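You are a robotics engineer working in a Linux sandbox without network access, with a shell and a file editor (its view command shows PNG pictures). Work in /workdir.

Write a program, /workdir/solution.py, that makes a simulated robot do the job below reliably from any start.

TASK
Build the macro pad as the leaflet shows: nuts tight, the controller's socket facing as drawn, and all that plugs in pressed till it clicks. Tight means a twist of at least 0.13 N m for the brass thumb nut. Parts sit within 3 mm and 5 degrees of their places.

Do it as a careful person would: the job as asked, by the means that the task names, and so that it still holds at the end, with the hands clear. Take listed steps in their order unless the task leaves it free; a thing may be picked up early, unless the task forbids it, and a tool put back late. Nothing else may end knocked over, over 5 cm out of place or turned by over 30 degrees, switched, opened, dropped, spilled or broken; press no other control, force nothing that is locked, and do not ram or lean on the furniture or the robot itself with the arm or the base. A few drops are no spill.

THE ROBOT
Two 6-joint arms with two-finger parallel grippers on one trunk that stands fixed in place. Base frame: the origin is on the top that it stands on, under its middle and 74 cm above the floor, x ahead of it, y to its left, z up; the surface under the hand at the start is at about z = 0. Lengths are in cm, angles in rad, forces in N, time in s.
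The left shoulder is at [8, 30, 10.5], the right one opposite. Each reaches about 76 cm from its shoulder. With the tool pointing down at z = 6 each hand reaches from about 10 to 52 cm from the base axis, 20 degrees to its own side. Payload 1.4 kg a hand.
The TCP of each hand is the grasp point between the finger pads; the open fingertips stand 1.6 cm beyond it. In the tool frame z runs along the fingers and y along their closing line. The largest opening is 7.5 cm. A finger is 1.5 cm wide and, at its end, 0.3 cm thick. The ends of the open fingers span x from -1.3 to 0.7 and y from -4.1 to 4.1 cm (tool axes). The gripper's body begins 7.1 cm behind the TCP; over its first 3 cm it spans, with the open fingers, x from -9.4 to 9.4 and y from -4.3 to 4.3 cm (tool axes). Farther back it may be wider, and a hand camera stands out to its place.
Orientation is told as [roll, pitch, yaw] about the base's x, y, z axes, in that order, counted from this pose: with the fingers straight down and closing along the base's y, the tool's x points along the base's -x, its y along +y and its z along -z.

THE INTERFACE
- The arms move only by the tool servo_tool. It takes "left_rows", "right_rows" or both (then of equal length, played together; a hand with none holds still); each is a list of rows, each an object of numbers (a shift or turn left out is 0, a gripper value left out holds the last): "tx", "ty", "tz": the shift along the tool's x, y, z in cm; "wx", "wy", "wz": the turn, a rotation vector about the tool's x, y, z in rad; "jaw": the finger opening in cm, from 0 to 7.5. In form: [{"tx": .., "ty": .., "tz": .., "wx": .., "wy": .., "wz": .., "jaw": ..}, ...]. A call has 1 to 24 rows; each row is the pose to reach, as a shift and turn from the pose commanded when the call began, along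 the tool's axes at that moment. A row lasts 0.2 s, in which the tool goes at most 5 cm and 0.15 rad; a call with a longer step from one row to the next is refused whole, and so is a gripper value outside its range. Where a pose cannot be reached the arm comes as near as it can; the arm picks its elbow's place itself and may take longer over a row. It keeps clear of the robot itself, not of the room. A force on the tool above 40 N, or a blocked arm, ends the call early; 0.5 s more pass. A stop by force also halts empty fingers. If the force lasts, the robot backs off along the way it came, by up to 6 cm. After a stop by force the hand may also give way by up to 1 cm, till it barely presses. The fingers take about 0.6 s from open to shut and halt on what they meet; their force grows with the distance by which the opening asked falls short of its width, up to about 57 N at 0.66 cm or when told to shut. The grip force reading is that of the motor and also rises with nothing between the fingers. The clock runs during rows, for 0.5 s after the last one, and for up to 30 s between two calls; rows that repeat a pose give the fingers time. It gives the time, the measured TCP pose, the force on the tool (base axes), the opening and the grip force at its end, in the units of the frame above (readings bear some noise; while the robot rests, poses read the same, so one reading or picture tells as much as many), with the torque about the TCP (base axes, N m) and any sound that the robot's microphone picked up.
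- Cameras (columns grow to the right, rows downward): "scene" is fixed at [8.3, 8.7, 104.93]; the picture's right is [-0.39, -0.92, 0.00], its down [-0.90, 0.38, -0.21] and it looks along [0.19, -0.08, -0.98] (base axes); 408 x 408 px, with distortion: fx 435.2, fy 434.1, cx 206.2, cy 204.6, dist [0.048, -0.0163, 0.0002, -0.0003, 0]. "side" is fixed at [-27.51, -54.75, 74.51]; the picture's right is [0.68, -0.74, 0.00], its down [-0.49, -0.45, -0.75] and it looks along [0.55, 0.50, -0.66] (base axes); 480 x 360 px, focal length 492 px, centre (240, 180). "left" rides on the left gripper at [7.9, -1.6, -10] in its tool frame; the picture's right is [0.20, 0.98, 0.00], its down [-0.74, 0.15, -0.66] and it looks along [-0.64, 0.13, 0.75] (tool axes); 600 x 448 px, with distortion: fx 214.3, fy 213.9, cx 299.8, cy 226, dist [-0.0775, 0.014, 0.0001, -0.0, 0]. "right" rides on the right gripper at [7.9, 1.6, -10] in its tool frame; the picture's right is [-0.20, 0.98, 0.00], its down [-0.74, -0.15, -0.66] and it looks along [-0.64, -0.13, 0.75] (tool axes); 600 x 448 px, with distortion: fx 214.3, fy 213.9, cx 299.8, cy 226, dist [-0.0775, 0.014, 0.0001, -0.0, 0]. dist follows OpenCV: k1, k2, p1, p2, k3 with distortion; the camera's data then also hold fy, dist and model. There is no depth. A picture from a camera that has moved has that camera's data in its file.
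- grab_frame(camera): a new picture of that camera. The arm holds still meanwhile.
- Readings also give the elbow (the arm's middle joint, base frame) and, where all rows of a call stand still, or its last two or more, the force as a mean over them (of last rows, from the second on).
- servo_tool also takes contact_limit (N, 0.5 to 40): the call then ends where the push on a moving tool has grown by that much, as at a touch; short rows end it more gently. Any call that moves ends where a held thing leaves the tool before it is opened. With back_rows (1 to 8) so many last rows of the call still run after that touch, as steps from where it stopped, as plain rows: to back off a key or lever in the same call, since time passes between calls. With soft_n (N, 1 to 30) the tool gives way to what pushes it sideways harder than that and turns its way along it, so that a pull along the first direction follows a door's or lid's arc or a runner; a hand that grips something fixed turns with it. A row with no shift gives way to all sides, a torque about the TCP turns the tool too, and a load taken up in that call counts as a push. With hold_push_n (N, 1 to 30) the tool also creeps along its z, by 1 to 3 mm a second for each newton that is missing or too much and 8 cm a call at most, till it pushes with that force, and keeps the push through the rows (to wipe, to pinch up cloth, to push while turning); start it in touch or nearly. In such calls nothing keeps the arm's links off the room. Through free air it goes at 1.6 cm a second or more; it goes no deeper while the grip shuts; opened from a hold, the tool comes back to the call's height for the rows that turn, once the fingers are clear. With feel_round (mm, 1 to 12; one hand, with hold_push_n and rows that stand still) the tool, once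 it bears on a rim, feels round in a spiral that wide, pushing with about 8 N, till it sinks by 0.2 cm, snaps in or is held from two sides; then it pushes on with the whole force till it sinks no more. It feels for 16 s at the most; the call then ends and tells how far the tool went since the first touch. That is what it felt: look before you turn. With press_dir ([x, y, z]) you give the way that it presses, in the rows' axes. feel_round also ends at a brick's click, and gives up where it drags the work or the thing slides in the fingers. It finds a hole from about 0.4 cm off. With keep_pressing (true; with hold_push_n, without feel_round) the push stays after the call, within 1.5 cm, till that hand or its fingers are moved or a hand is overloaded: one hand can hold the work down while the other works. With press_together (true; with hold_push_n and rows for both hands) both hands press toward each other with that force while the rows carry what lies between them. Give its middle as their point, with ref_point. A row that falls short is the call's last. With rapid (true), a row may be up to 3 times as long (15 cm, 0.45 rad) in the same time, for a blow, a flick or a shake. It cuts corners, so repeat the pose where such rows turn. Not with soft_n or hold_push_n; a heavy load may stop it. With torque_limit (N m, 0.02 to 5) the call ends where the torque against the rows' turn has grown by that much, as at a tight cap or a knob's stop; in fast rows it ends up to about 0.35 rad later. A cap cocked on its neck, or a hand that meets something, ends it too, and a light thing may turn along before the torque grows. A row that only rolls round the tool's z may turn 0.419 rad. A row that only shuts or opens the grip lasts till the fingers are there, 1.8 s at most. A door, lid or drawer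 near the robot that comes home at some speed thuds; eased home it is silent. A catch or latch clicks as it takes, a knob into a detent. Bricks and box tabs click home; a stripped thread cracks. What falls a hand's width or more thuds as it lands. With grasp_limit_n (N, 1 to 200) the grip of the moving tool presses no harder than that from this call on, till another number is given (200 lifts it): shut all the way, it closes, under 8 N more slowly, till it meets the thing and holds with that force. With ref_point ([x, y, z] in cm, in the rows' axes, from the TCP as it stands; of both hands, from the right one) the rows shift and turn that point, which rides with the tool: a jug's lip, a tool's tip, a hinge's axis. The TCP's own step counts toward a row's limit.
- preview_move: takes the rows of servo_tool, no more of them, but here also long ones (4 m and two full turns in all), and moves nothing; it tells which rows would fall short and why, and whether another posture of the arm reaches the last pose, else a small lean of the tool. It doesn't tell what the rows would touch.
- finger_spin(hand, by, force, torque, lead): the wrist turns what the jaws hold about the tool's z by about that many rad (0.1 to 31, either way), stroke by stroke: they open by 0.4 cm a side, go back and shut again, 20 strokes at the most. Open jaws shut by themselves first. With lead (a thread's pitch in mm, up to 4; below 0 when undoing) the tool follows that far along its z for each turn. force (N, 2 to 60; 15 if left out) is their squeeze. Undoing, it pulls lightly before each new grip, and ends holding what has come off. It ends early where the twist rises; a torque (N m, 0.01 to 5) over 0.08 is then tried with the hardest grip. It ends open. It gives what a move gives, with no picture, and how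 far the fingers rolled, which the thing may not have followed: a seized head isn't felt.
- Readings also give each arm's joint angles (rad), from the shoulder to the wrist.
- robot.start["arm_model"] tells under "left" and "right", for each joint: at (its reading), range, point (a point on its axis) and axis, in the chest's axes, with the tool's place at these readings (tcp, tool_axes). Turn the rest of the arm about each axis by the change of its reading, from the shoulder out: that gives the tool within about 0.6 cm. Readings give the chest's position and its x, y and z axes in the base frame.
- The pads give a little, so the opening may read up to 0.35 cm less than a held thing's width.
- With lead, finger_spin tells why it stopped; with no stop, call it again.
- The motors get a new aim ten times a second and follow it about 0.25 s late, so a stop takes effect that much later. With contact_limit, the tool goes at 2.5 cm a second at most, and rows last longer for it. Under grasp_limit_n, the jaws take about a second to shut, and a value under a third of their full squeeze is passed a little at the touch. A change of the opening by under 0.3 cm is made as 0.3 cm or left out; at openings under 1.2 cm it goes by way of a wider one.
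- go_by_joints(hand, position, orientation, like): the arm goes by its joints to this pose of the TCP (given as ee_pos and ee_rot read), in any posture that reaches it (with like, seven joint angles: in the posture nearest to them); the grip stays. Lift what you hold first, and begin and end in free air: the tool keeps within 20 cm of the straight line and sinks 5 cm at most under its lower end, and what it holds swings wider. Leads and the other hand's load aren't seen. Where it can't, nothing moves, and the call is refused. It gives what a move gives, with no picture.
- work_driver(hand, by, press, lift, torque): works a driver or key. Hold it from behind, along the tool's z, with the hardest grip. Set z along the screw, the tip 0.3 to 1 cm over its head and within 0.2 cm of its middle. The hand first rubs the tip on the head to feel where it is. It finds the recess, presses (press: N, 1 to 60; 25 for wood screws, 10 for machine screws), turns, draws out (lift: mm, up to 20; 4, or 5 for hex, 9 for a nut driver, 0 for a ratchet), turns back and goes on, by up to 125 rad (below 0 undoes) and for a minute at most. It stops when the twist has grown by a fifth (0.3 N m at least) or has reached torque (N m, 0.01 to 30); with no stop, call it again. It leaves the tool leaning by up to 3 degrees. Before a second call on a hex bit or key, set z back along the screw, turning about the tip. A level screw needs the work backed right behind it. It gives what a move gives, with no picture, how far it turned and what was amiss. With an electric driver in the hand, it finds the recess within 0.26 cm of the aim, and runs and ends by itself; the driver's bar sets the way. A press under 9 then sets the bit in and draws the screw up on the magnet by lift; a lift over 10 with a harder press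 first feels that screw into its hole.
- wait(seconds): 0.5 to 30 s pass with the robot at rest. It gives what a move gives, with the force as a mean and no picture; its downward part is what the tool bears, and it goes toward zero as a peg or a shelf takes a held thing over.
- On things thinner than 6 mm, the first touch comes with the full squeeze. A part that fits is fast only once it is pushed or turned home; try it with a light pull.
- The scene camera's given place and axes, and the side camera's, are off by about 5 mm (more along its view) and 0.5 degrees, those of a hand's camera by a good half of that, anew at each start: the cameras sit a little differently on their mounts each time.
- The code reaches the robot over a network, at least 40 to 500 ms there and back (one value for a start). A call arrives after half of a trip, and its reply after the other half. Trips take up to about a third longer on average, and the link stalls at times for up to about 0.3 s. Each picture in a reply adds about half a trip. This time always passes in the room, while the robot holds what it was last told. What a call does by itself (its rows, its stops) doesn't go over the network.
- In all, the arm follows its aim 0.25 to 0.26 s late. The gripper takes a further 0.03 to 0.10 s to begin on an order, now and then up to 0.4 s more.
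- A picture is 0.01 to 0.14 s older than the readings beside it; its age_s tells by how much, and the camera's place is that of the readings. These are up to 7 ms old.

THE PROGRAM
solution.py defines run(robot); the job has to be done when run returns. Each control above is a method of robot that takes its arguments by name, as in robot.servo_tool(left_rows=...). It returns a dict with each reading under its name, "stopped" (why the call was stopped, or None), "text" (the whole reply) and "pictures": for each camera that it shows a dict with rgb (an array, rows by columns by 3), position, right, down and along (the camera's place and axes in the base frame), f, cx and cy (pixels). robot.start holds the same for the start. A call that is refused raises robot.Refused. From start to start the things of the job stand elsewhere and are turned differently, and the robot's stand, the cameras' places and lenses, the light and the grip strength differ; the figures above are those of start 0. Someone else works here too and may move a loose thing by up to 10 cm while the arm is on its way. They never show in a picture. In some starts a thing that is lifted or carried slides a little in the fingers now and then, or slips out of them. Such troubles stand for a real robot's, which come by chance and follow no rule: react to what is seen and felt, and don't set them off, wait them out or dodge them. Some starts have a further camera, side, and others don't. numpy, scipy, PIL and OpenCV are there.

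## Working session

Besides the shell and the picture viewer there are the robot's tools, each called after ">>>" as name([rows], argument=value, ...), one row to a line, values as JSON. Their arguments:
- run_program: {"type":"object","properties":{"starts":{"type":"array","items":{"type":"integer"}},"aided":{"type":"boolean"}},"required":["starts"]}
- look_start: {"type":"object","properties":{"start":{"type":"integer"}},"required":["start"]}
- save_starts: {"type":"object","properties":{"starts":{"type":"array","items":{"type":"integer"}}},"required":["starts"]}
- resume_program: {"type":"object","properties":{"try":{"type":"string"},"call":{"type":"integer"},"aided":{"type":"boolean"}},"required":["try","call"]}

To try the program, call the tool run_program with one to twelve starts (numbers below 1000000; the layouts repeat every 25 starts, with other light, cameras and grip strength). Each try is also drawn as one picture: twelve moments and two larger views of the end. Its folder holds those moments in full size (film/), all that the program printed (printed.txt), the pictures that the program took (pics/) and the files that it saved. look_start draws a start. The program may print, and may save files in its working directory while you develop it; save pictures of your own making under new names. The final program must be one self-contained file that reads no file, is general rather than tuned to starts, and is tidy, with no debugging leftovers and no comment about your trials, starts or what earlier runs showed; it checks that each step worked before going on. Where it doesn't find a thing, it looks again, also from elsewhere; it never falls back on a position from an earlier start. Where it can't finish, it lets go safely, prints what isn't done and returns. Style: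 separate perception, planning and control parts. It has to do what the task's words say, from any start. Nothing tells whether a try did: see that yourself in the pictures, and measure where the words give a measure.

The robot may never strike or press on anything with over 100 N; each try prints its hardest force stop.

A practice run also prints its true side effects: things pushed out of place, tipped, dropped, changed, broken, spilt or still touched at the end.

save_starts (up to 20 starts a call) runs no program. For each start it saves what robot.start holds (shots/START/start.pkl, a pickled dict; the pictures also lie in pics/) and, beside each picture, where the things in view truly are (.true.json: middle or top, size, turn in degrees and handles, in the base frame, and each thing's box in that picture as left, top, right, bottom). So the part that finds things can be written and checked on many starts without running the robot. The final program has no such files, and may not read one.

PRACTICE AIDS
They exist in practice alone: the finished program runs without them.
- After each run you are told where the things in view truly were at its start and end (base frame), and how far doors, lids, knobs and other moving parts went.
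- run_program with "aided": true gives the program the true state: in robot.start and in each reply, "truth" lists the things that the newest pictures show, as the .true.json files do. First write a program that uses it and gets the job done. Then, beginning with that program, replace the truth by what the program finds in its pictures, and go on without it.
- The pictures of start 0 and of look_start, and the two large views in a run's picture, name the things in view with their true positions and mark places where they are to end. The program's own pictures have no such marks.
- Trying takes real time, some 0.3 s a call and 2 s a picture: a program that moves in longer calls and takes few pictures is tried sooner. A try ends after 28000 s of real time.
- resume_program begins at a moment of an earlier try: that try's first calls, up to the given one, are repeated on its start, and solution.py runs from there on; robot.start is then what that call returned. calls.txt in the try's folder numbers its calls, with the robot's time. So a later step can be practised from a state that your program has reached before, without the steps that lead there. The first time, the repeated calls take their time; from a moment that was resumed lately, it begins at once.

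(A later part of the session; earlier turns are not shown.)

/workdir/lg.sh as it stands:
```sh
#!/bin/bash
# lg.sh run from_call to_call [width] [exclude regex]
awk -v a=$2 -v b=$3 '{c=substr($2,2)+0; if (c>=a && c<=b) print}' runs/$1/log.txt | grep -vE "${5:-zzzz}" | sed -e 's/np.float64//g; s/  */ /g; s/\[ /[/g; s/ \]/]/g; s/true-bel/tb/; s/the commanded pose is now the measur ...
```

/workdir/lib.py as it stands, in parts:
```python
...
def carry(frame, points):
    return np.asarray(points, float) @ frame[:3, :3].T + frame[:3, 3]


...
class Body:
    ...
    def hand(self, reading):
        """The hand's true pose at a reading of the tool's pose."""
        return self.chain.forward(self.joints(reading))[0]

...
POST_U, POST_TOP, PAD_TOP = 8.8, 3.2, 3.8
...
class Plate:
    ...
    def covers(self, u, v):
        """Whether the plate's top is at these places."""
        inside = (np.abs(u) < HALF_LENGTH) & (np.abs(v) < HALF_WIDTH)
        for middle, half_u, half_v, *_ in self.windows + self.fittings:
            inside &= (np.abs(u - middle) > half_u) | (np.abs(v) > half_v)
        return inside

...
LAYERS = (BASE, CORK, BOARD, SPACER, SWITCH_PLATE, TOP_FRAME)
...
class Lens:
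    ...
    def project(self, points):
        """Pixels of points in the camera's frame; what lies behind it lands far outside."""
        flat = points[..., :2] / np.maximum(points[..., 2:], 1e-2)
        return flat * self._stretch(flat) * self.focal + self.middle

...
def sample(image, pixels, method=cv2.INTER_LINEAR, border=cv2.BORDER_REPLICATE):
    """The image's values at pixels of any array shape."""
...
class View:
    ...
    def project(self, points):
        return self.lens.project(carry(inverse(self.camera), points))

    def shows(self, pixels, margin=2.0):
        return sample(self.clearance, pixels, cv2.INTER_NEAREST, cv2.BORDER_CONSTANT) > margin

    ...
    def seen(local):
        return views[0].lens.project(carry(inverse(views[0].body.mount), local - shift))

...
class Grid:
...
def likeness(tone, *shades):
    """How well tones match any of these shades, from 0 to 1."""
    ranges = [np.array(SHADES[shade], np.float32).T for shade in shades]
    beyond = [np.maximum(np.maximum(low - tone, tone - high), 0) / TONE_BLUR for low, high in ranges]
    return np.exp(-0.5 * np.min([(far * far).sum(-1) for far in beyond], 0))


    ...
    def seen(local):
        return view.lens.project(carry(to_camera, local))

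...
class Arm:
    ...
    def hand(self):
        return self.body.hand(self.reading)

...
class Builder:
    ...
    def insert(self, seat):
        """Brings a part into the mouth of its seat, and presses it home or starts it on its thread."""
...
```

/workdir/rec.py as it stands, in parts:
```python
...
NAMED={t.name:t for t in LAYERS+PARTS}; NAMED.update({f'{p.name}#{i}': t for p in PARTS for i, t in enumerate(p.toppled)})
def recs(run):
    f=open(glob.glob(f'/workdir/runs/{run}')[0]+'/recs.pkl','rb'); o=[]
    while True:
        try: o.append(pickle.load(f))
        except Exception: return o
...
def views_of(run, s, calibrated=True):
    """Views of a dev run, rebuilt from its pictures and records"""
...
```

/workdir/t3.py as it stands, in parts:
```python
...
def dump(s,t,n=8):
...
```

```bash
cd /workdir && grep -n "def in_hand" -A24 src/*.py | cut -d- -f3- | cut -c1-200; cat rec.py ck.py | head -90; sed -n 28,110p src/25_kit.py
```

```text
src/33_parts.py:147:def in_hand(view, thing, guess):
    """The pose of a thing in the fingers; None if the view does not show it well."""
    if thing in LAYERS:
        fit = Sighting(view, thing, guess, 0.3)
        if fit.good:
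            return fit.frame
        lengthwise = (inverse(fit.frame) @ guess)[0, 3]      # with both ends hidden, the view can't tell this
        return fit.frame @ shifted(x=lengthwise) if fit.agreeing >= max(45, 0.6 * fit.shown) else None
    fit = Fit([view], thing, guess, IN_HAND, (5, 3, 2, 2))
    return fit.frame if fit.agreeing >= max(7, 0.65 * fit.shown) else None


from lib import *
from dev import *
np.set_printoptions(suppress=True,linewidth=200,precision=2)
NAMED={t.name:t for t in LAYERS+PARTS}; NAMED.update({f'{p.name}#{i}': t for p in PARTS for i, t in enumerate(p.toppled)})
def recs(run):
    f=open(glob.glob(f'/workdir/runs/{run}')[0]+'/recs.pkl','rb'); o=[]
    while True:
        try: o.append(pickle.load(f))
        except Exception: return o
def start(s): return pickle.load(open(f'/workdir/shots/{s%25}/start.pkl','rb'))
def views_of(run, s, calibrated=True):
    """Views of a dev run, rebuilt from its pictures and records"""
    d=glob.glob(f'/workdir/runs/{run}')[0]; R=recs(run); S=start(s)
    fs=sorted((f[:-4] for f in glob.glob(d+'/pics/*.png') if not f.split('/')[-1].startswith('000')),key=lambda f:int(f.split('/')[-1].split('_')[0]))
    B={k:Body(k,S) for k in ('left','right')}; out=[]
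    class Lazy:
        def __len__(s): return min(len(R),len(fs))
        def __getitem__(s,i):
            if i>=len(s): raise IndexError
            r=R[i]; b=Body(r['side'],S); b.errors=r['errors']; b.mount=r['mount']; assert fs[i].endswith(r['side'])
            v=View(loadpic(fs[i]),b,r['reading'],r['opening'],r['balls'],r['table']); v.rec=r; v.file=fs[i]; return v
    return Lazy()
from rec import *
import lib, gzip, time
def load(run, step):
    class U(pickle.Unpickler):
        def persistent_load(self, k): return None if k == 'robot' else NAMED[k]
        def find_class(self, m, n): return getattr(lib,n) if isinstance(getattr(lib,n.split('.')[0],None), type) and '.' not in n else super().find_class(m, n)
    return U(gzip.open(f'/workdir/runs/{run}/'+(f'step{step:02}' if step!='last' else 'last')+'.pkl.gz')).load()
def show(f): return f"{f[:3,3]} y{np.degrees(yaw_of(f)):.0f} t{np.degrees(tilt_of(f)):.1f}"


def rim_samples(u, v, half_u, half_v, corner, inward=False):
    """Points (u, v) along a rounded rectangle, each with the direction that leads off the plate."""
    rows = []
    for quarter in range(4):
        angle = quarter * math.pi / 2
        out, along = np.array([math.cos(angle), math.sin(angle)]), np.array([-math.sin(angle), math.cos(angle)])
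        deep, long = (half_u, half_v) if quarter % 2 == 0 else (half_v, half_u)
        straight = long - max(corner, 0.25)
        if straight > 0.1:
            rows += [np.r_[out * deep + along * t, out] for t in np.linspace(-straight, straight, int(5 * straight) + 2)]
        for turn in (0.39, 1.18) if corner > 0.2 else ():
            slant = out * math.cos(turn) + along * math.sin(turn)
            rows.append(np.r_[out * (deep - corner) + along * (long - corner) + slant * corner, slant])
    return (np.array(rows) + [u, v, 0, 0]) * ([1, 1, -1, -1] if inward else 1)


def slab(half_u, half_v, *heights, u=0.0, v=0.0):
    return np.array([(u + a * half_u, v + b * half_v, z) for z in heights for a in (-1, 1) for b in (-1, 1)])


def disc(radius, *heights):
    return np.array([(radius * math.cos(a), radius * math.sin(a), z) for z in heights
                     for a in np.linspace(0, 2 * math.pi, 24, endpoint=False)])


class Plate:
    """A layer of the pad.  Its frame's origin is the middle of its top."""

    half_sizes = np.array([HALF_LENGTH, HALF_WIDTH])
    balls = np.array([(u, v, 0, 1.2) for u in np.linspace(-9, 9, 7) for v in (-1.8, 1.8)])

    def __init__(self, name, shade, thickness, windows=(), fittings=(), telltales=(), holed=True):
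        self.name, self.shades, self.thickness = name, (shade,), thickness
        self.windows = list(windows)                     # u, half length, half width
        self.fittings = list(fittings)                   # the same and a height, for things that stand on it
        self.telltales = np.array(telltales)             # points that have its shade only if it is turned end for end
        self.turns = 1 if len(telltales) else 2          # in how many ways it looks the same
        self.rest = thickness                            # its frame's height on the table
        self.whole, self.toppled = self, []
        self.corners = slab(HALF_LENGTH + 0.1, HALF_WIDTH + 0.1, 0, -thickness)
        rims = [rim_samples(0, 0, HALF_LENGTH, HALF_WIDTH, 0.6)]
        rims += [rim_samples(u, 0, half_u, half_v, 0, True) for u, half_u, half_v in windows]
        rims += [rim_samples(u, 0, 0.3, 0.3, 0.3, True) for u in (-POST_U, POST_U) if holed]
        samples = np.vstack(rims)
        self.points, self.normals = (np.c_[samples[:, i:i + 2], np.zeros(len(samples))] for i in (0, 2))
        self.vague = 1.0 + (np.abs(np.abs(samples[:, 0]) - POST_U) + np.abs(samples[:, 1]) < 0.5)

    def outline(self, seen, rough):
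        """Points on the rims; for each, the way off the plate in the picture, its flank's width and its vagueness."""
        pixels = seen(self.points)
        along = unit(seen(self.points + 0.02 * np.cross(UP, self.normals)) - pixels)
        across = np.c_[-along[:, 1], along[:, 0]]
        outward = ((seen(self.points + 0.02 * self.normals) - pixels) * across).sum(1) / 0.02
        across *= np.sign(outward)[:, None]
        flank = np.maximum(((seen(self.points - UP * self.thickness) - pixels) * across).sum(1), 0)
        points = self.points - np.outer(flank > 0, UP) * self.thickness * (1.0 if rough else 0.5)
        return [values[np.abs(outward) > 2.5] for values in (points, across, flank, self.vague)]

    def covers(self, u, v):
        """Whether the plate's top is at these places."""
        inside = (np.abs(u) < HALF_LENGTH) & (np.abs(v) < HALF_WIDTH)
        for middle, half_u, half_v, *_ in self.windows + self.fittings:
            inside &= (np.abs(u - middle) > half_u) | (np.abs(v) > half_v)
        return inside

    def relief(self, local, margin):
        """How far above its frame's plane it reaches within a margin of these points."""
        return np.max([height * (np.abs(local[..., 0] - u) < half_u + margin) * (np.abs(local[..., 1]) < half_v + margin)
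                       for u, half_u, half_v, height in self.fittings] + [0 * local[..., 0]], 0)


BASE = Plate("base", "grey", 0.89, fittings=[(u, 0.3, 0.3, POST_TOP - 0.89) for u in (-POST_U, POST_U)], holed=False)
CORK = Plate("cork sheet", "cork", 0.2)
BOARD = Plate("circuit board", "board", 0.16, fittings=[(CONTROLLER_U, 0.85, 1.6, 0.5), (KNOB_U, 0.6, 0.6, 2.0)],
              telltales=np.vstack([slab(0.15, 0.3, 0.6, u=KNOB_U + 0.2), slab(0.4, 1.45, 0.35, u=CONTROLLER_U)]))
SPACER = Plate("spacer", "white", 0.2, [(0, 7.15, 2.0)])
SWITCH_PLATE = Plate("switch plate", "white", 0.3,
                     [(CONTROLLER_U, 1.0, 1.8), (KNOB_U, 0.75, 0.75)] + [(u, 0.7, 0.7) for u in KEY_U.values()],
                     telltales=np.vstack([slab(0.4, 1.25, 0, u=CONTROLLER_U), slab(0.05, 0.3, 0, u=-3.55)]))
TOP_FRAME = Plate("top frame", "orange", 0.3, [(0, 7.15, 2.0)])
LAYERS = (BASE, CORK, BOARD, SPACER, SWITCH_PLATE, TOP_FRAME)
```

```bash
cd /workdir && python3 - <<'E'
from rec import *
R=recs('046_start4'); print(R[40].keys()); r=[x for x in R if x.get('call')==255]; print({k:(v if not hasattr(v,'shape') else v.shape) for k,v in r[0].items() if k not in('truth',)} if r else None)
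E
cat vw.py | head -40
```

```text
dict_keys(['call', 'side', 'reading', 'opening', 'errors', 'mount', 'balls', 'table', 'thing', 'held', 'top', 'pad', 'truth', 'step', 'where'])
{'call': 255, 'side': 'right', 'reading': (4, 4), 'opening': 5.54, 'errors': (24,), 'mount': (4, 4), 'balls': (81, 4), 'table': (3,), 'thing': 'top frame', 'held': (4, 4), 'top': 'switch plate', 'pad': (4, 4), 'step': 6, 'where': 'look_past'}
# vw.py run start call,call,... [cols] [scale] [box]: views with believed outlines
import sys
from rec import *
run,s=sys.argv[1],int(sys.argv[1].split('start')[1]); calls=eval('['+sys.argv[2]+']'); cols=int(sys.argv[3]); sc=float(sys.argv[4]); box=eval(sys.argv[5]) if len(sys.argv)>5 else (0,0,600,448)
V=views_of(run,s); R=recs(run); ims=[]
for c in calls:
    i=min(range(len(V)),key=lambda i:abs(R[i]['call']-c)); v=V[i]; r=v.rec
    im=(255*(v.raw[...,::-1]/255.)**.75).astype(np.uint8); im=up(im[box[1]:box[3],box[0]:box[2]],sc)
    def dots(P,col):
        for p in (v.project(P)-box[:2]+.5)*sc-.5:
            if np.abs(p).max()<5000: cv2.circle(im,tuple(int(x) for x in p.round()),0 if sc<1.5 else 1,col,-1)
    if len(sys.argv)<7:
        if r['thing']:
            t=NAMED[r['thing']]; dots(carry(v.hand@r['held'],t.points if t in LAYERS else t.corners),(0,0,255))
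        if r['pad'] is not None: t=NAMED[r['top']]; dots(carry(r['pad']@shifted(z=LAYER_TOP[t]),t.points),(0,255,255))
    ims.append(cv2.putText(im,f"c{r['call']} {r['where']}",(3,14),0,.5,(0,255,255)))
cv2.imwrite('v/a.png',montage(ims,cols))
```

```bash
cd /workdir && cat > tmp/g1.py <<'E'
import sys; sys.path.insert(0,'/workdir')
from rec import *
# tones on plates in hand or on top of the stack
out={p.name:[] for p in LAYERS}; low=[]
u,v=np.meshgrid(np.arange(-9.6,9.7,0.4),np.arange(-2.45,2.5,0.35))
for d in sorted(glob.glob('runs/04[26]_*')):
    run=d.split('/')[1]; s=int(run.split('start')[1]); V=views_of(run,s); R=recs(run); seen=collections.Counter()
    for i in range(len(V)):
        r=R[i]
        if r['where'] not in('look_past','take') or not r['thing'] or NAMED[r['thing']] not in LAYERS: continue
        t=NAMED[r['thing']]; seen[t,r['where']]+=1
        if seen[t,r['where']]>1: continue
        w=V[i]; ok=np.all([t.covers(u+a,v+b) for a in(-.3,.3) for b in (-.3,.3)],0)&(np.hypot(np.abs(u)-POST_U,v)>0.7)
        P=carry(w.hand@r['held'],np.c_[u[ok],v[ok],0*u[ok]]); px=w.project(P); k=w.shows(px,3)
        if k.sum()<20: continue
        T=sample(w.tones,px[k]); L=likeness(T,*t.shades); out[t.name].append(T)
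        if (L<0.5).mean()>0.12: print(run,r['call'],t.name,r['where'],round((L<0.5).mean(),2),np.percentile(T[L<0.5],[10,50,90],axis=0).T.round(2).tolist())
pickle.dump(out,open('tmp/g1.pkl','wb'))
E
python3 tmp/g1.py
```

```text
042_start0 116 spacer take 0.13 [[-0.19, -0.13, -0.1], [0.25, 0.26, 0.27], [0.01, 0.01, 0.02]]
042_start0 158 switch plate look_past 0.15 [[-0.27, -0.15, -0.11], [0.21, 0.22, 0.24], [-0.01, 0.0, 0.01]]
042_start0 184 top frame take 0.34 [[-0.78, -0.26, 0.2], [0.77, 0.85, 1.35], [-0.09, -0.07, 0.01]]
042_start0 186 top frame look_past 0.18 [[-0.82, 0.13, 0.19], [0.8, 0.89, 1.42], [-0.07, -0.06, 0.02]]
042_start1 75 circuit board take 0.2 [[-1.52, -1.11, -0.72], [-0.46, -0.4, 0.19], [0.28, 0.75, 0.79]]
042_start1 77 circuit board look_past 0.23 [[-1.43, -1.22, -0.39], [-0.43, -0.37, 0.17], [0.11, 0.74, 0.78]]
042_start1 132 switch plate take 0.24 [[-0.48, -0.31, -0.13], [0.21, 0.22, 0.22], [-0.01, -0.0, -0.0]]
042_start10 91 circuit board take 0.13 [[-1.72, -1.18, -0.58], [-0.4, -0.26, 0.38], [0.22, 0.7, 0.77]]
042_start10 94 circuit board look_past 0.16 [[-1.46, -0.45, 0.16], [-0.27, 0.17, 0.23], [0.05, 0.11, 0.64]]
042_start10 116 spacer take 0.41 [[-0.2, -0.13, -0.1], [0.27, 0.28, 0.29], [0.01, 0.01, 0.02]]
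042_start13 205 switch plate take 0.27 [[-0.52, -0.33, -0.15], [0.21, 0.21, 0.22], [-0.01, -0.0, -0.0]]
042_start13 207 switch plate look_past 0.24 [[-0.44, -0.3, -0.15], [0.21, 0.22, 0.22], [-0.01, -0.01, -0.01]]
042_start13 234 top frame take 0.15 [[-0.75, -0.05, 0.02], [0.74, 0.87, 0.99], [-0.04, -0.02, 0.01]]
042_start16 92 circuit board take 0.24 [[-1.53, -1.05, 0.15], [-0.42, -0.21, 0.21], [0.08, 0.71, 0.81]]
042_start16 137 switch plate take 0.23 [[-0.47, -0.32, -0.12], [0.22, 0.22, 0.23], [-0.01, -0.01, -0.0]]
042_start16 163 top frame take 0.15 [[-1.03, -0.27, -0.11], [0.65, 0.89, 1.62], [-0.08, -0.06, 0.08]]
042_start17 49 circuit board take 0.38 [[-1.9, -1.6, -0.59], [-0.35, -0.08, 0.2], [0.1, 0.63, 0.77]]
042_start17 145 switch plate take 0.25 [[-0.49, -0.33, -0.12], [0.21, 0.22, 0.23], [-0.01, -0.0, 0.0]]
042_start2 66 cork sheet take 0.16 [[-0.89, -0.79, -0.75], [0.74, 0.76, 0.78], [0.04, 0.04, 0.05]]
042_start2 155 switch plate look_past 0.13 [[-0.28, -0.16, -0.1], [0.22, 0.23, 0.24], [-0.01, 0.0, 0.01]]
042_start2 176 top frame take 0.27 [[-0.55, 0.09, 0.23], [0.74, 0.87, 0.99], [-0.09, -0.04, -0.02]]
042_start2 178 top frame look_past 0.12 [[-1.24, 0.17, 0.22], [0.88, 0.94, 1.4], [-0.06, -0.03, 0.02]]
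042_start21 73 circuit board take 0.22 [[-1.65, -1.16, -0.81], [-0.44, -0.37, 0.17], [0.21, 0.73, 0.77]]
042_start21 75 circuit board look_past 0.25 [[-1.48, -1.24, -0.5], [-0.44, -0.38, 0.19], [0.1, 0.72, 0.77]]
042_start21 123 switch plate take 0.29 [[-0.54, -0.36, -0.14], [0.21, 0.22, 0.22], [-0.01, -0.01, -0.0]]
042_start21 125 switch plate look_past 0.25 [[-0.5, -0.35, -0.14], [0.21, 0.22, 0.22], [-0.0, 0.0, 0.0]]
042_start23 75 circuit board take 0.13 [[-0.98, -0.9, -0.17], [-0.44, -0.37, 0.49], [0.16, 0.73, 0.78]]
042_start23 131 switch plate take 0.27 [[-0.55, -0.32, -0.14], [0.2, 0.21, 0.22], [-0.01, -0.01, 0.0]]
042_start23 133 switch plate look_past 0.25 [[-0.34, -0.21, -0.12], [0.22, 0.23, 0.24], [-0.02, -0.01, -0.0]]
042_start4 71 cork sheet look_past 0.27 [[-0.83, -0.79, -0.76], [0.8, 0.83, 0.86], [0.04, 0.05, 0.06]]
042_start4 94 circuit board take 0.31 [[-1.71, -1.0, -0.73], [-0.41, -0.21, 0.2], [0.11, 0.66, 0.74]]
042_start4 96 circuit board look_past 0.13 [[-1.11, -0.99, -0.39], [-0.43, -0.36, 0.37], [0.08, 0.71, 0.76]]
042_start4 119 spacer take 0.22 [[-0.13, -0.11, -0.1], [0.27, 0.29, 0.3], [0.02, 0.02, 0.02]]
042_start4 151 switch plate look_past 0.61 [[-0.46, -0.28, -0.15], [0.22, 0.24, 0.26], [-0.01, -0.0, 0.0]]
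042_start6 107 circuit board look_past 0.26 [[-1.16, 0.29, 0.54], [-0.38, 0.22, 0.25], [0.02, 0.06, 0.72]]
042_start6 129 spacer take 0.39 [[-0.14, -0.11, -0.1], [0.27, 0.29, 0.3], [0.0, 0.01, 0.02]]
042_start6 156 switch plate take 0.27 [[-0.54, -0.34, -0.14], [0.2, 0.21, 0.22], [-0.01, -0.01, 0.0]]
042_start6 158 switch plate look_past 0.25 [[-0.45, -0.34, -0.14], [0.21, 0.22, 0.23], [-0.01, -0.01, 0.0]]
042_start9 48 circuit board take 0.18 [[-0.67, 0.04, 0.4], [0.17, 0.19, 0.26], [0.03, 0.1, 0.24]]
042_start9 142 switch plate take 0.25 [[-0.51, -0.34, -0.15], [0.21, 0.22, 0.23], [-0.01, -0.0, 0.01]]
042_start9 144 switch plate look_past 0.25 [[-0.47, -0.33, -0.13], [0.22, 0.23, 0.24], [-0.0, 0.0, 0.01]]
046_start11 48 base take 0.21 [[-1.35, -1.19, -0.97], [0.19, 0.23, 0.3], [-0.02, -0.0, 0.01]]
046_start11 96 circuit board take 0.23 [[-1.2, -0.98, -0.9], [-0.4, -0.37, -0.35], [0.68, 0.72, 0.74]]
046_start11 98 circuit board look_past 0.14 [[-1.11, -1.03, -0.94], [-0.39, -0.36, -0.15], [0.46, 0.72, 0.74]]
046_start11 170 switch plate take 0.21 [[-0.45, -0.29, -0.14], [0.21, 0.21, 0.22], [-0.01, -0.0, 0.0]]
046_start11 172 switch plate look_past 0.5 [[-0.31, -0.17, -0.1], [0.22, 0.25, 0.29], [-0.01, 0.0, 0.01]]
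046_start12 48 cork sheet take 0.3 [[-0.97, -0.86, -0.76], [0.8, 0.84, 0.88], [0.04, 0.06, 0.07]]
046_start12 50 cork sheet look_past 0.29 [[-0.95, -0.85, -0.78], [0.81, 0.84, 0.88], [0.03, 0.05, 0.07]]
046_start12 70 circuit board take 0.2 [[-1.68, -0.91, -0.63], [-0.43, -0.37, 0.2], [0.24, 0.75, 0.81]]
046_start12 72 circuit board look_past 0.25 [[-0.54, -0.24, 0.19], [0.15, 0.17, 0.21], [0.01, 0.05, 0.2]]
046_start12 99 spacer take 0.46 [[-0.23, -0.2, -0.17], [0.28, 0.29, 0.3], [0.0, 0.01, 0.02]]
046_start12 125 switch plate take 0.28 [[-0.59, -0.37, -0.16], [0.21, 0.22, 0.23], [-0.01, -0.0, 0.01]]
046_start12 127 switch plate look_past 0.24 [[-0.55, -0.37, -0.16], [0.21, 0.22, 0.23], [-0.02, -0.01, -0.0]]
046_start12 147 top frame take 0.12 [[-0.89, -0.79, 0.0], [0.88, 0.99, 1.48], [-0.08, -0.07, 0.04]]
046_start13 157 circuit board look_past 0.22 [[-1.14, 0.01, 0.39], [-0.36, 0.18, 0.19], [0.02, 0.08, 0.7]]
046_start13 205 switch plate take 0.31 [[-0.54, -0.32, -0.16], [0.21, 0.21, 0.22], [-0.01, -0.0, -0.0]]
046_start13 207 switch plate look_past 0.29 [[-0.53, -0.38, -0.14], [0.21, 0.21, 0.22], [-0.01, -0.01, -0.0]]
046_start13 233 top frame take 0.3 [[-0.36, -0.22, -0.09], [0.73, 0.83, 0.93], [-0.08, -0.08, -0.07]]
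046_start13 235 top frame look_past 0.36 [[-0.51, -0.3, -0.12], [0.19, 0.84, 0.93], [-0.09, -0.07, -0.01]]
046_start2 50 base take 0.26 [[-0.38, 0.02, 0.12], [-0.01, 0.0, 0.03], [-0.0, 0.0, 0.01]]
046_start2 87 cork sheet look_past 0.16 [[-0.94, -0.81, -0.76], [0.74, 0.76, 0.78], [0.04, 0.04, 0.05]]
046_start2 114 circuit board look_past 0.19 [[-1.53, -0.5, -0.11], [-0.23, 0.19, 0.22], [0.09, 0.11, 0.63]]
046_start2 162 switch plate take 0.29 [[-0.56, -0.35, -0.14], [0.22, 0.22, 0.23], [-0.0, -0.0, -0.0]]
046_start2 164 switch plate look_past 0.28 [[-0.5, -0.36, -0.12], [0.22, 0.23, 0.23], [-0.01, -0.0, -0.0]]
046_start2 185 top frame take 0.13 [[-0.91, -0.35, -0.26], [0.86, 0.91, 1.14], [-0.1, -0.09, -0.05]]
046_start2 187 top frame look_past 0.32 [[-0.43, -0.25, -0.16], [0.17, 0.78, 0.92], [-0.09, -0.08, -0.02]]
046_start21 123 circuit board take 0.23 [[-1.66, -1.13, -0.81], [-0.45, -0.37, 0.17], [0.25, 0.73, 0.77]]
046_start21 125 circuit board look_past 0.25 [[-1.49, -1.25, -0.5], [-0.45, -0.38, 0.19], [0.11, 0.72, 0.77]]
046_start21 204 switch plate take 0.25 [[-0.53, -0.35, -0.16], [0.21, 0.21, 0.22], [-0.0, 0.0, 0.0]]
046_start21 206 switch plate look_past 0.24 [[-0.42, -0.32, -0.15], [0.22, 0.23, 0.23], [-0.01, -0.01, -0.0]]
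046_start23 181 switch plate take 0.27 [[-0.55, -0.35, -0.13], [0.21, 0.22, 0.23], [-0.02, -0.01, -0.0]]
046_start23 183 switch plate look_past 0.28 [[-0.53, -0.39, -0.17], [0.2, 0.21, 0.22], [-0.02, -0.01, -0.0]]
046_start23 209 top frame take 0.29 [[-0.37, -0.21, -0.07], [0.68, 0.83, 0.92], [-0.1, -0.09, -0.08]]
046_start23 211 top frame look_past 0.13 [[-0.57, -0.36, -0.31], [0.79, 0.91, 0.97], [-0.1, -0.09, -0.05]]
046_start3 48 base take 0.19 [[-1.37, -1.28, -1.18], [0.12, 0.14, 0.15], [-0.04, -0.02, -0.01]]
046_start4 115 circuit board take 0.27 [[-1.71, -1.05, -0.7], [-0.42, -0.34, 0.2], [0.11, 0.71, 0.76]]
046_start4 117 circuit board look_past 0.38 [[-0.34, 0.09, 0.55], [0.17, 0.22, 0.25], [-0.01, 0.02, 0.1]]
046_start4 194 spacer take 0.3 [[-0.14, -0.12, -0.1], [0.27, 0.29, 0.3], [0.0, 0.01, 0.01]]
046_start4 220 switch plate take 0.24 [[-0.5, -0.33, -0.14], [0.2, 0.21, 0.21], [-0.02, -0.02, -0.01]]
046_start4 222 switch plate look_past 0.26 [[-0.39, -0.24, -0.12], [0.2, 0.21, 0.22], [-0.0, -0.0, 0.0]]
046_start4 252 top frame take 0.16 [[-1.04, -0.04, 0.01], [0.84, 0.94, 1.44], [-0.08, -0.07, 0.01]]
046_start4 255 top frame look_past 0.62 [[-0.1, 0.14, 0.25], [0.43, 0.63, 0.89], [-0.09, -0.06, -0.03]]
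046_start5 70 circuit board take 0.28 [[-0.01, 0.36, 0.74], [0.17, 0.19, 0.2], [0.01, 0.06, 0.11]]
046_start5 104 spacer take 0.44 [[-0.21, -0.15, -0.13], [0.26, 0.27, 0.28], [0.0, 0.01, 0.01]]
046_start5 183 top frame take 0.17 [[-1.15, 0.12, 0.22], [0.82, 0.93, 1.51], [-0.08, -0.06, 0.05]]
046_start5 186 top frame look_past 0.52 [[-0.19, 0.11, 0.23], [0.42, 0.53, 0.87], [-0.09, -0.07, -0.06]]
046_start7 210 switch plate take 0.26 [[-0.45, -0.32, -0.13], [0.21, 0.21, 0.22], [-0.01, -0.01, -0.01]]
046_start8 101 circuit board take 0.18 [[-1.23, -1.03, -0.43], [-0.49, -0.41, 0.39], [0.3, 0.79, 0.86]]
046_start8 199 top frame take 0.35 [[-0.46, -0.14, 0.22], [0.69, 0.81, 0.93], [-0.09, -0.09, -0.05]]
046_start8 201 top frame look_past 0.6 [[-0.23, 0.18, 0.43], [0.38, 0.63, 0.92], [-0.09, -0.07, -0.04]]
046_start9 153 circuit board look_past 0.16 [[-1.27, -1.17, -0.32], [-0.43, -0.38, 0.18], [0.1, 0.77, 0.8]]
046_start9 176 spacer take 0.21 [[-0.13, -0.1, -0.09], [0.27, 0.28, 0.29], [0.01, 0.01, 0.02]]
046_start9 202 switch plate take 0.26 [[-0.52, -0.36, -0.14], [0.21, 0.22, 0.23], [-0.01, -0.0, 0.01]]
046_start9 204 switch plate look_past 0.24 [[-0.48, -0.34, -0.15], [0.22, 0.23, 0.24], [-0.01, 0.0, 0.01]]
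```

```bash
cd /workdir && ./lg.sh 046_start4 0 92 260 "out of reach|in hand|confirm|taken|shut|closed" | head -24; grep -n "knob" runs/046_start4/log.txt | cut -c1-100 | tail -12; for d in runs/04[26]*; do awk '/=====/{s=$0; sub(/.*===== /,"",s); sub(/ \(.*/,"",s)} /in hand NO/{n[s]++} END{for(k in n) if (k ~ /lay|base/) printf "%s:%d; ",k,n[k]}' $d/log.txt; done; echo
```

```text
 0.0 c0 ===== 0 look round (real 0 s, cpu 0)
 61.6 c34 tour 18 views
 61.6 c34 table -75.0 -1 leaflet 49.0
 61.6 c34 plates top [37.18 -15.14 1.5] y101 t0.0 n8; swit [23.81 -14.85 1.51] y-87 t0.1 n8; circ [26.72 -67.07 1.36] y-18 t0.6 n6; spac [39.71 -61.67 1.4] y90 t0.1 n5; cork [38.38 -38.84 1.4] y94 t0.1 n9; base [24.19 -38.23 0.87] y90 t0.1 n11;
 61.6 c34 finds green keycap 0.97 [16. -6.]; red keycap 0.96 [10. -21.]; red switch 0.95 [17. -40.]; green switch 0.94 [14. -49.]; yellow switch 0.94 [12. -57.]; nut 0.92 [45. -15.]; nut 0.90 [32. -42.]; blue keycap 0.87 [45. -44.]; knob 0.87 [12. -35.]; displ
 61.6 c34 ===== 1 set up the base (real 110 s, cpu 13)
 61.6 c35 permits False right cost 1.8 yaw -90 lean [0. -0.42] right hand would fall short: row 13, 14, 15, 16, 17 (row 13: the arm would meet the robot's body; short by 1.2 cm and 4.485 rad; no clear posture reac
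 61.6 c36 permits False right cost 2.2 yaw -90 lean [0. -0.61] right hand would fall short: row 13, 14, 15, 16, 17 (row 13: the arm would meet the robot's body; short by 1.1 cm and 4.259 rad; no clear posture reac
 61.6 c37 permits False right cost 3.0 yaw -75 lean [0.16 -0.59] right hand would fall short: row 13, 14, 15, 16 (row 13: the arm would meet the robot's body; short by 0.9 cm and 0.052 rad; no clear posture reaches 
 61.6 c38 permits False right cost 3.0 yaw -75 lean [0.05 -0.2] right hand would fall short: row 16, 17, 18, 19 (row 16: the arm would meet the robot's body; short by 2.8 cm and 0.0 rad; no clear posture reaches th
 61.6 c39 permits False right cost 3.1 yaw -90 lean [0. -0.2] right hand would fall short: row 13, 14, 15, 16, 17 (row 13: the arm would meet the robot's body; short by 0.7 cm and 3.316 rad; no clear posture reac
 61.6 c40 permits False right cost 3.2 yaw -105 lean [-0.11 -0.41] right hand would fall short: row 13, 15, 16, 17, 18 (row 13: the arm would meet the robot's body; short by 0.9 cm and 3.787 rad; no clear posture reac
 61.6 c41 permits False right cost 3.3 yaw -75 lean [0.11 -0.41] right hand would fall short: row 13, 14, 15, 16 (row 13: the arm would meet the robot's body; short by 1.0 cm and 0.052 rad; no clear posture reaches 
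 61.6 c42 permits False right cost 3.5 yaw -105 lean [-0.16 -0.59] right hand would fall short: row 13, 15, 16, 17, 18 (row 13: the arm would meet the robot's body; short by 1.1 cm and 4.032 rad; no clear posture reac
 61.6 c43 permits False right cost 4.2 yaw -60 lean [0.31 -0.53] right hand would fall short: row 12, 13, 14, 15 (row 12: the arm would meet the robot's body; short by 0.7 cm and 0.052 rad; no clear posture reaches 
 61.6 c44 permits False right cost 4.5 yaw -90 lean [0. -0.84] right hand would fall short: row 13, 14, 15, 16, 17 (row 13: the arm would meet the robot's body; short by 1.0 cm and 4.014 rad; no clear posture reac
 61.6 c45 permits False right cost 4.6 yaw -75 lean [0.22 -0.81] right hand would fall short: row 13, 14, 15, 16 (row 13: the arm would meet the robot's body; short by 1.0 cm and 0.122 rad; no clear posture reaches 
 61.6 c46 permits False right cost 4.6 yaw -60 lean [0.42 -0.73] right hand would fall short: row 13, 14, 15 (row 13: the arm would meet the robot's body; short by 2.3 cm and 0.017 rad; no clear posture reaches the 
 61.6 c47 permits False right cost 5.0 yaw -45 lean [0.6 -0.6] right hand would fall short: row 13, 14 (row 13: the arm would meet the robot's body; short by 1.9 cm and 0.0 rad; no clear posture reaches the last p
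 61.6 c48 permits False right cost 5.4 yaw -120 lean [-0.31 -0.53] right hand would fall short: row 13, 16, 17, 18, 19 (row 13: the arm would meet the robot's body; short by 0.7 cm and 3.473 rad; no clear posture reac
 61.6 c49 permits False right cost 5.6 yaw -105 lean [-0.22 -0.81] right hand would fall short: row 13, 15, 16, 17, 18 (row 13: the arm would meet the robot's body; short by 0.9 cm and 3.944 rad; no clear posture reac
 61.6 c50 permits False right cost 7.1 yaw -120 lean [-0.42 -0.73] right hand would fall short: row 13, 16, 17, 18, 19 (row 13: the arm would meet the robot's body; short by 1.0 cm and 3.944 rad; no clear posture reac
 61.6 c51 permits True right cost 0.8 yaw 0 lean [-0. -0.] 
 61.6 c52 permits True right cost 1.2 yaw 0 lean [0.2 -0.] 
5:  61.6 c34 finds green keycap 0.97 [16. -6.]; red keycap 0.96 [ 10. -21.]; red switch 0.95 [ 17. -
311: 970.9 c615 finds red keycap 0.80 [ 59. -15.]; red switch 0.98 [ 17. -40.]; green switch 0.98 [ 
554:1773.8 c1141 ===== 22 plug in the knob (real 4210 s, cpu 80)
556:1773.8 c1142 TROUBLE there is no way to move the knob ['<module>', 'attempt', 'insert', 'fetch',
557:1773.8 c1142 TROUBLE there is no way to move the knob ['<module>', 'attempt', 'insert', 'fetch',
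558:1773.8 c1142 TROUBLE there is no way to move the knob ['<module>', 'attempt', 'insert', 'fetch',
559:1773.8 c1142 TROUBLE there is no way to move the knob ['<module>', 'attempt', 'insert', 'fetch',
560:1773.8 c1142 TROUBLE there is no way to move the knob ['<module>', 'attempt', 'insert', 'fetch',
13 plug in the display:2; 13 plug in the display:4; 13 plug in the display:1; 13 plug in the display:3; 13 plug in the display:2; 13 plug in the display:1; 5 lay the switch plate:1; 13 plug in the display:6; 3 lay the circuit board:1; 13 plug in the display:1; 1 set up the base:1; 13 plug in the display:2; 3 lay the circuit board:13; 13 plug in the display:1; 6 lay the top frame:61; 13 plug in the display:1; 1 set up the base:1; 13 plug in the display:2; 13 plug in the display:1; 1 set up the base:2; 13 plug in the display:1; 
```

```bash
cd /workdir && ./lg.sh 046_start9 30 75 250 "in hand|confirm|taken|shut|closed|finds|plates" | head -20; grep -n "permits" -B1 -A8 devtail.py | head -30; cat src/50_room.py | sed -n 1,135p
```

```text
 71.6 c34 tour 18 views
 71.6 c34 table -55.0 19 leaflet 46.0
 71.6 c34 ===== 1 set up the base (real 119 s, cpu 14)
 71.6 c35 permits False right cost 3.6 yaw -20 lean [0.19 -0.07] right hand would fall short: row 13, 15, 16, 17 (row 13: the arm would meet the robot's body; short by 2.0 cm and 5.672 rad; no clear posture reaches 
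 71.6 c36 permits True right cost 3.8 yaw -20 lean [0.4 -0.14] 
 71.6 c37 permits False right cost 4.2 yaw -45 lean [0.43 -0.43] right hand would fall short: row 12, 15 (row 12: the arm would meet the robot's body; short by 0.4 cm and 0.017 rad; no clear posture reaches the last
 71.6 c38 permits True right cost 4.3 yaw 0 lean [0.61 -0.] 
 91.4 c41 permits True left cost 5.0 yaw 200 lean [0.79 0.29] 
 91.4 c42 permits False left cost 5.1 yaw 225 lean [0.6 0.6] left hand would fall short: row 17, 18, 19 (row 17: the arm would meet the robot's body; short by 0.7 cm and 0.0 rad; no clear posture reaches the las
 91.4 c43 permits False left cost 5.3 yaw 20 lean [0.79 0.29] left hand would fall short: row 16, 17 (row 16: the arm would meet the robot's body; short by 1.2 cm and 0.0 rad; no clear posture reaches the last po
 91.4 c43 take red switch [11.69 -25.55 0.] y16 t0.0 right cost 3.8 yaw -20 at [0.57 -0.21 1.96] pitch 23 fit=False touch=False
 105.3 c56 put red switch [16. -13. 0.] y16 t0.0
 114.8 c63 put [16.02 -12.88 0.] y17 t0.0 tb [0.78 -0.12 0.05] dy-21 tilt0
 114.8 c63 search red switch 1 views: [16.57 -12.94 0.] y-5 t0.0 tb [0.23 -0.06 0.05] dy1 tilt0
 114.8 c64 permits False right cost 1.0 yaw -90 lean [0. -0.2] right hand would fall short: row 16 (row 16: the arm would meet the robot's body; short by 1.1 cm and 0.0 rad; no clear posture reaches the last pose 
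 114.8 c65 permits False right cost 1.1 yaw -90 lean [-0. -0.] right hand would fall short: row 16 (row 16: the arm would meet the robot's body; short by 1.1 cm and 0.0 rad; no clear posture reaches the last pose 
 114.8 c66 permits True right cost 1.6 yaw -90 lean [0. -0.42] 
 114.8 c67 permits False right cost 2.5 yaw -110 lean [-0.07 -0.19] right hand would fall short: row 17, 18, 19 (row 17: the arm would meet the robot's body; short by 1.5 cm and 0.0 rad; no clear posture reaches the la
 114.8 c68 permits False right cost 2.8 yaw -70 lean [0.14 -0.4] right hand would fall short: row 15 (row 15: the arm would meet the robot's body; short by 1.1 cm and 0.0 rad; no clear posture reaches the last pose 
 114.8 c69 permits True right cost 2.9 yaw 20 lean [0.19 0.07] 
117-    h = F.arm.held; r = old(F, across, yaw, errors); P('  rim', F.offset(), 'held moved', (F.arm.held - h)[:3, 3], feel(F.arm), true_of(F.seat.part, F.arm.hand @ F.arm.held), f"yaw {np.degrees(wrapped(hand_yaw(F.arm.hand) - yaw_of(F.pad))):.0f}", r, f"err {errors[-1]:.2f}"); return r
118:@wrap(Handler, 'permits')
119-def _(old, H, m):
120:    D.quiet = True; r = old(H, m); D.quiet = False; g = m.grasp; P('  permits', r, m.body.side, f"cost {m.cost:.1f} yaw {np.degrees(g.yaw):.0f} lean {g.way[:2]}", '' if r else D.preview); return r
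121-@wrap(Handler, 'shut')
122-def _(old, H, arm, thing):
123-    z = arm.hand[2, 3]; old(H, arm, thing)
124-    if thing in PARTS: P(f'  shut w{arm.opening} tips {arm.hand[2, 3] - FINGERTIP:.2f} moved {arm.hand[2, 3] - z:.2f}')
125-@wrap(Fitter, 'seek')
126-def _(old, F, search, hops):
127-    D.hops = []; D.F = F; r = old(F, search, hops); D.F = None; P('  seek', r, len(D.hops), *D.hops); return r
128-@wrap(Arm, 'nudge')
# ================================================================ planning: ways through the air

# The trunk between the arms, as balls (x, y, z, radius).
MAST = np.array([(0, 0, 0, 6.2), (0, 0, 3.5, 6.2), (0, 0, 8, 4.8), (0, 0, 12, 3.8)]
                + [(-0.25 * (z - 12), 0, z, 3.4) for z in range(16, 50, 4)], float)
BENCH_GAPS = (2.6, 4.4)           # from the table's right edge to the bench beside it: at the near end, and farther on
BENCH_PIPE = (3.7, 8.3, 1.1)      # a pipe along the bench: gap, z, radius
LEAFLET_SLOPE = 1.08
CRUISE = 8.6          # the grasp point's height between places
DETOURS = ((), (30.0,), (22.0,), (26.0, 0.8), (32.0, 0.4), (20.0, 0.4))      # inner radius, fan
NO_LOAD = np.zeros((0, 4))


def ball_gaps(first, second):
    return np.linalg.norm(first[:, None, :3] - second[:, :3], axis=-1) - first[:, None, 3] - second[:, 3]


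def carry_balls(frame, balls):
    return np.c_[carry(frame, balls[:, :3]), balls[:, 3]]


def finger_balls(opening):
    slices = ((0, 0.2, 1.0, 0.6), (-0.7, 0.3, -0.5, 1.3), (-1.2, 0.6, -2.5, 1.7), (-3, 0.8, -4, 1.8),
              (-0.8, 1.0, -5.5, 1.7), (-4.6, 1.0, -5.7, 1.7))
    return np.array([(x, side * (opening / 2 + y), z, radius) for x, y, z, radius in slices for side in (-1, 1)])


class Room:
    """What the arms have to keep clear of."""

    def __init__(self, scene):
        self.scene = scene

    def margin(self, balls):
        """The least gap between these balls and the furniture, the leaflets and the trunk."""
        x, y, z, radius = balls.T
        beyond = self.scene.table_end - y
        gaps = [np.interp(x, (10, 14), BENCH_GAPS) - beyond - radius, ball_gaps(balls, MAST),
                np.hypot(BENCH_PIPE[0] - beyond, BENCH_PIPE[1] - z) - BENCH_PIPE[2] - radius]
        if x.max() > 35:
            feet, places = self.scene.leaflets.T[:, :, None]
            front = (feet - x) * math.sin(LEAFLET_SLOPE) + z * math.cos(LEAFLET_SLOPE)
            gaps.append(np.hypot(np.maximum(front, 0), np.maximum(np.abs(y - places) - 1, 0)) - radius)
        return min(gap.min() for gap in gaps)

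    def headroom(self, balls):
        """The least gap between these balls and the things on the table."""
        low = balls[balls[:, 2] - balls[:, 3] < 6]
        return (low[:, 2] - low[:, 3] - np.maximum(self.scene.heights(low[:, :3], 1.5), 1.2)).min() if len(low) else math.inf

    def clearance(self, body, hand, opening=WIDE_OPEN, load=NO_LOAD, others=NO_LOAD):
        """The least gap of an arm with its hand at this pose to the room, to itself and to other balls."""
        joints = body.posture(hand, 0.015)
        if joints is None:
            return -math.inf
        links, gripper = body.arm_balls(joints), body.hand_balls(joints)
        moving = np.vstack([gripper[:-2], carry_balls(hand, np.vstack([finger_balls(opening), load]))])
        whole = np.vstack([moving, gripper[-2:], links[11:]])
        return min(self.margin(whole), self.headroom(gripper), ball_gaps(moving, links[:10]).min(),
                   ball_gaps(whole, others).min(initial=99) - 1.0)

    def above(self, body, hand, height, *bulk):
        """A pose over another at about this height: straight above it if that is clear, else a little aside."""
        def worth(option):
            return min(self.clearance(body, option, *bulk), 1.5) - 0.15 * distance(option, hand) - 0.3 * max(height - option[2, 3], 0)

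        straight = raised(body, hand, height)
        if worth(straight) > 1.0:
            return straight
        aside = [raised(body, shifted(*shift) @ hand, height) for reach in (2.5, 5.0) for shift in disc(reach, 0)[::3]]
        return max([straight] + aside, key=worth)

    def parking(self, body):
        """Where a hand waits."""
        for bearing in np.sign(body.chain.foot[1]) * np.radians([45, 30, 15, 0]):
            hand = tool_pose([*(body.chain.foot + 22 * np.array([math.cos(bearing), math.sin(bearing)])), 11], bearing)
            if self.clearance(body, hand) > 3.5:
                break
        return hand


def raised(body, hand, height):
    """The pose above another at this height; where the arm can't get there, as high as it can."""
    for level in np.arange(height, hand[2, 3], -1.0):
        higher = body.leaning(shifted(z=level - hand[2, 3]) @ hand, 0.2)
        if higher is not None:
            return higher
    return hand


def sweep(body, start, end, inner=None, fan=math.pi):
    """Poses from one pose to another round the arm's foot, by way of an inner radius within a fan if one is given."""
    def polar(hand):
        away = hand[:2, 3] - body.chain.foot
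        bearing = math.atan2(away[1], away[0])
        return np.array([norm(away), bearing, hand[2, 3], wrapped(hand_yaw(hand) - bearing)])

    marks = [polar(start), polar(end)]
    leans = [pose(rotation(-UP * hand_yaw(hand)) @ hand[:3, :3]) for hand in (start, end)]
    if inner is not None:
        marks[1:1] = [np.r_[inner, np.clip(mark[1], -fan, fan), max(mark[2], CRUISE), mark[3]] for mark in marks]
    legs = [max(math.hypot(b[0] - a[0], (b[1] - a[1]) * max(a[0], b[0]), b[2] - a[2]) / 4.0,
                abs(b[1] + b[3] - a[1] - a[3]) / 0.135, abs(b[3] - a[3]) / 0.2, 1e-3) for a, b in zip(marks, marks[1:])]
    count = math.ceil(max(sum(legs), norm(turn_vector(inverse(leans[0]) @ leans[1])) / 0.1))
    stations, path = np.cumsum([0] + legs) / sum(legs), []
    for share in np.arange(1, count) / count:
        reach, bearing, height, turn = (np.interp(share, stations, values) for values in np.array(marks).T)
        spot = body.chain.foot + reach * np.array([math.cos(bearing), math.sin(bearing)])
        hand = flat_pose(*spot, height, bearing + turn) @ blend(*leans, share)
        leant = body.leaning(hand)
        path.append(hand if leant is None else leant)
    return path + [end]


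def route(room, body, start, goal, opening=WIDE_OPEN, load=NO_LOAD, others=NO_LOAD):
    """Poses that lead up from the start, across and down to the goal; None if no way is clear."""
    def clear(hand):
        return room.clearance(body, hand, opening, load, others)

    def sag(hand):
        return CRUISE - 3.6 - carry(hand, load[:, :3])[:, 2].min(initial=99)

    if clear(goal) < -0.5:
        return None
    first, last = (room.above(body, hand, CRUISE, opening, load, others) for hand in (start, goal))
    wanted, least = min(2.0, clear(first), clear(last)) - 0.4, min(0.0, clear(first), clear(last)) - 0.3
    ways = []
    for detour in DETOURS:
        path = sweep(body, first, last, *detour)
        gap = min(clear(hand) for hand in path)
        droop = max(map(sag, path)) - max(sag(first), sag(last), 0)
        if gap > least and droop < 1.6:
            ways.append((max(wanted - gap, droop), [first] + path + [goal]))
            if ways[-1][0] <= 0:
                break
```

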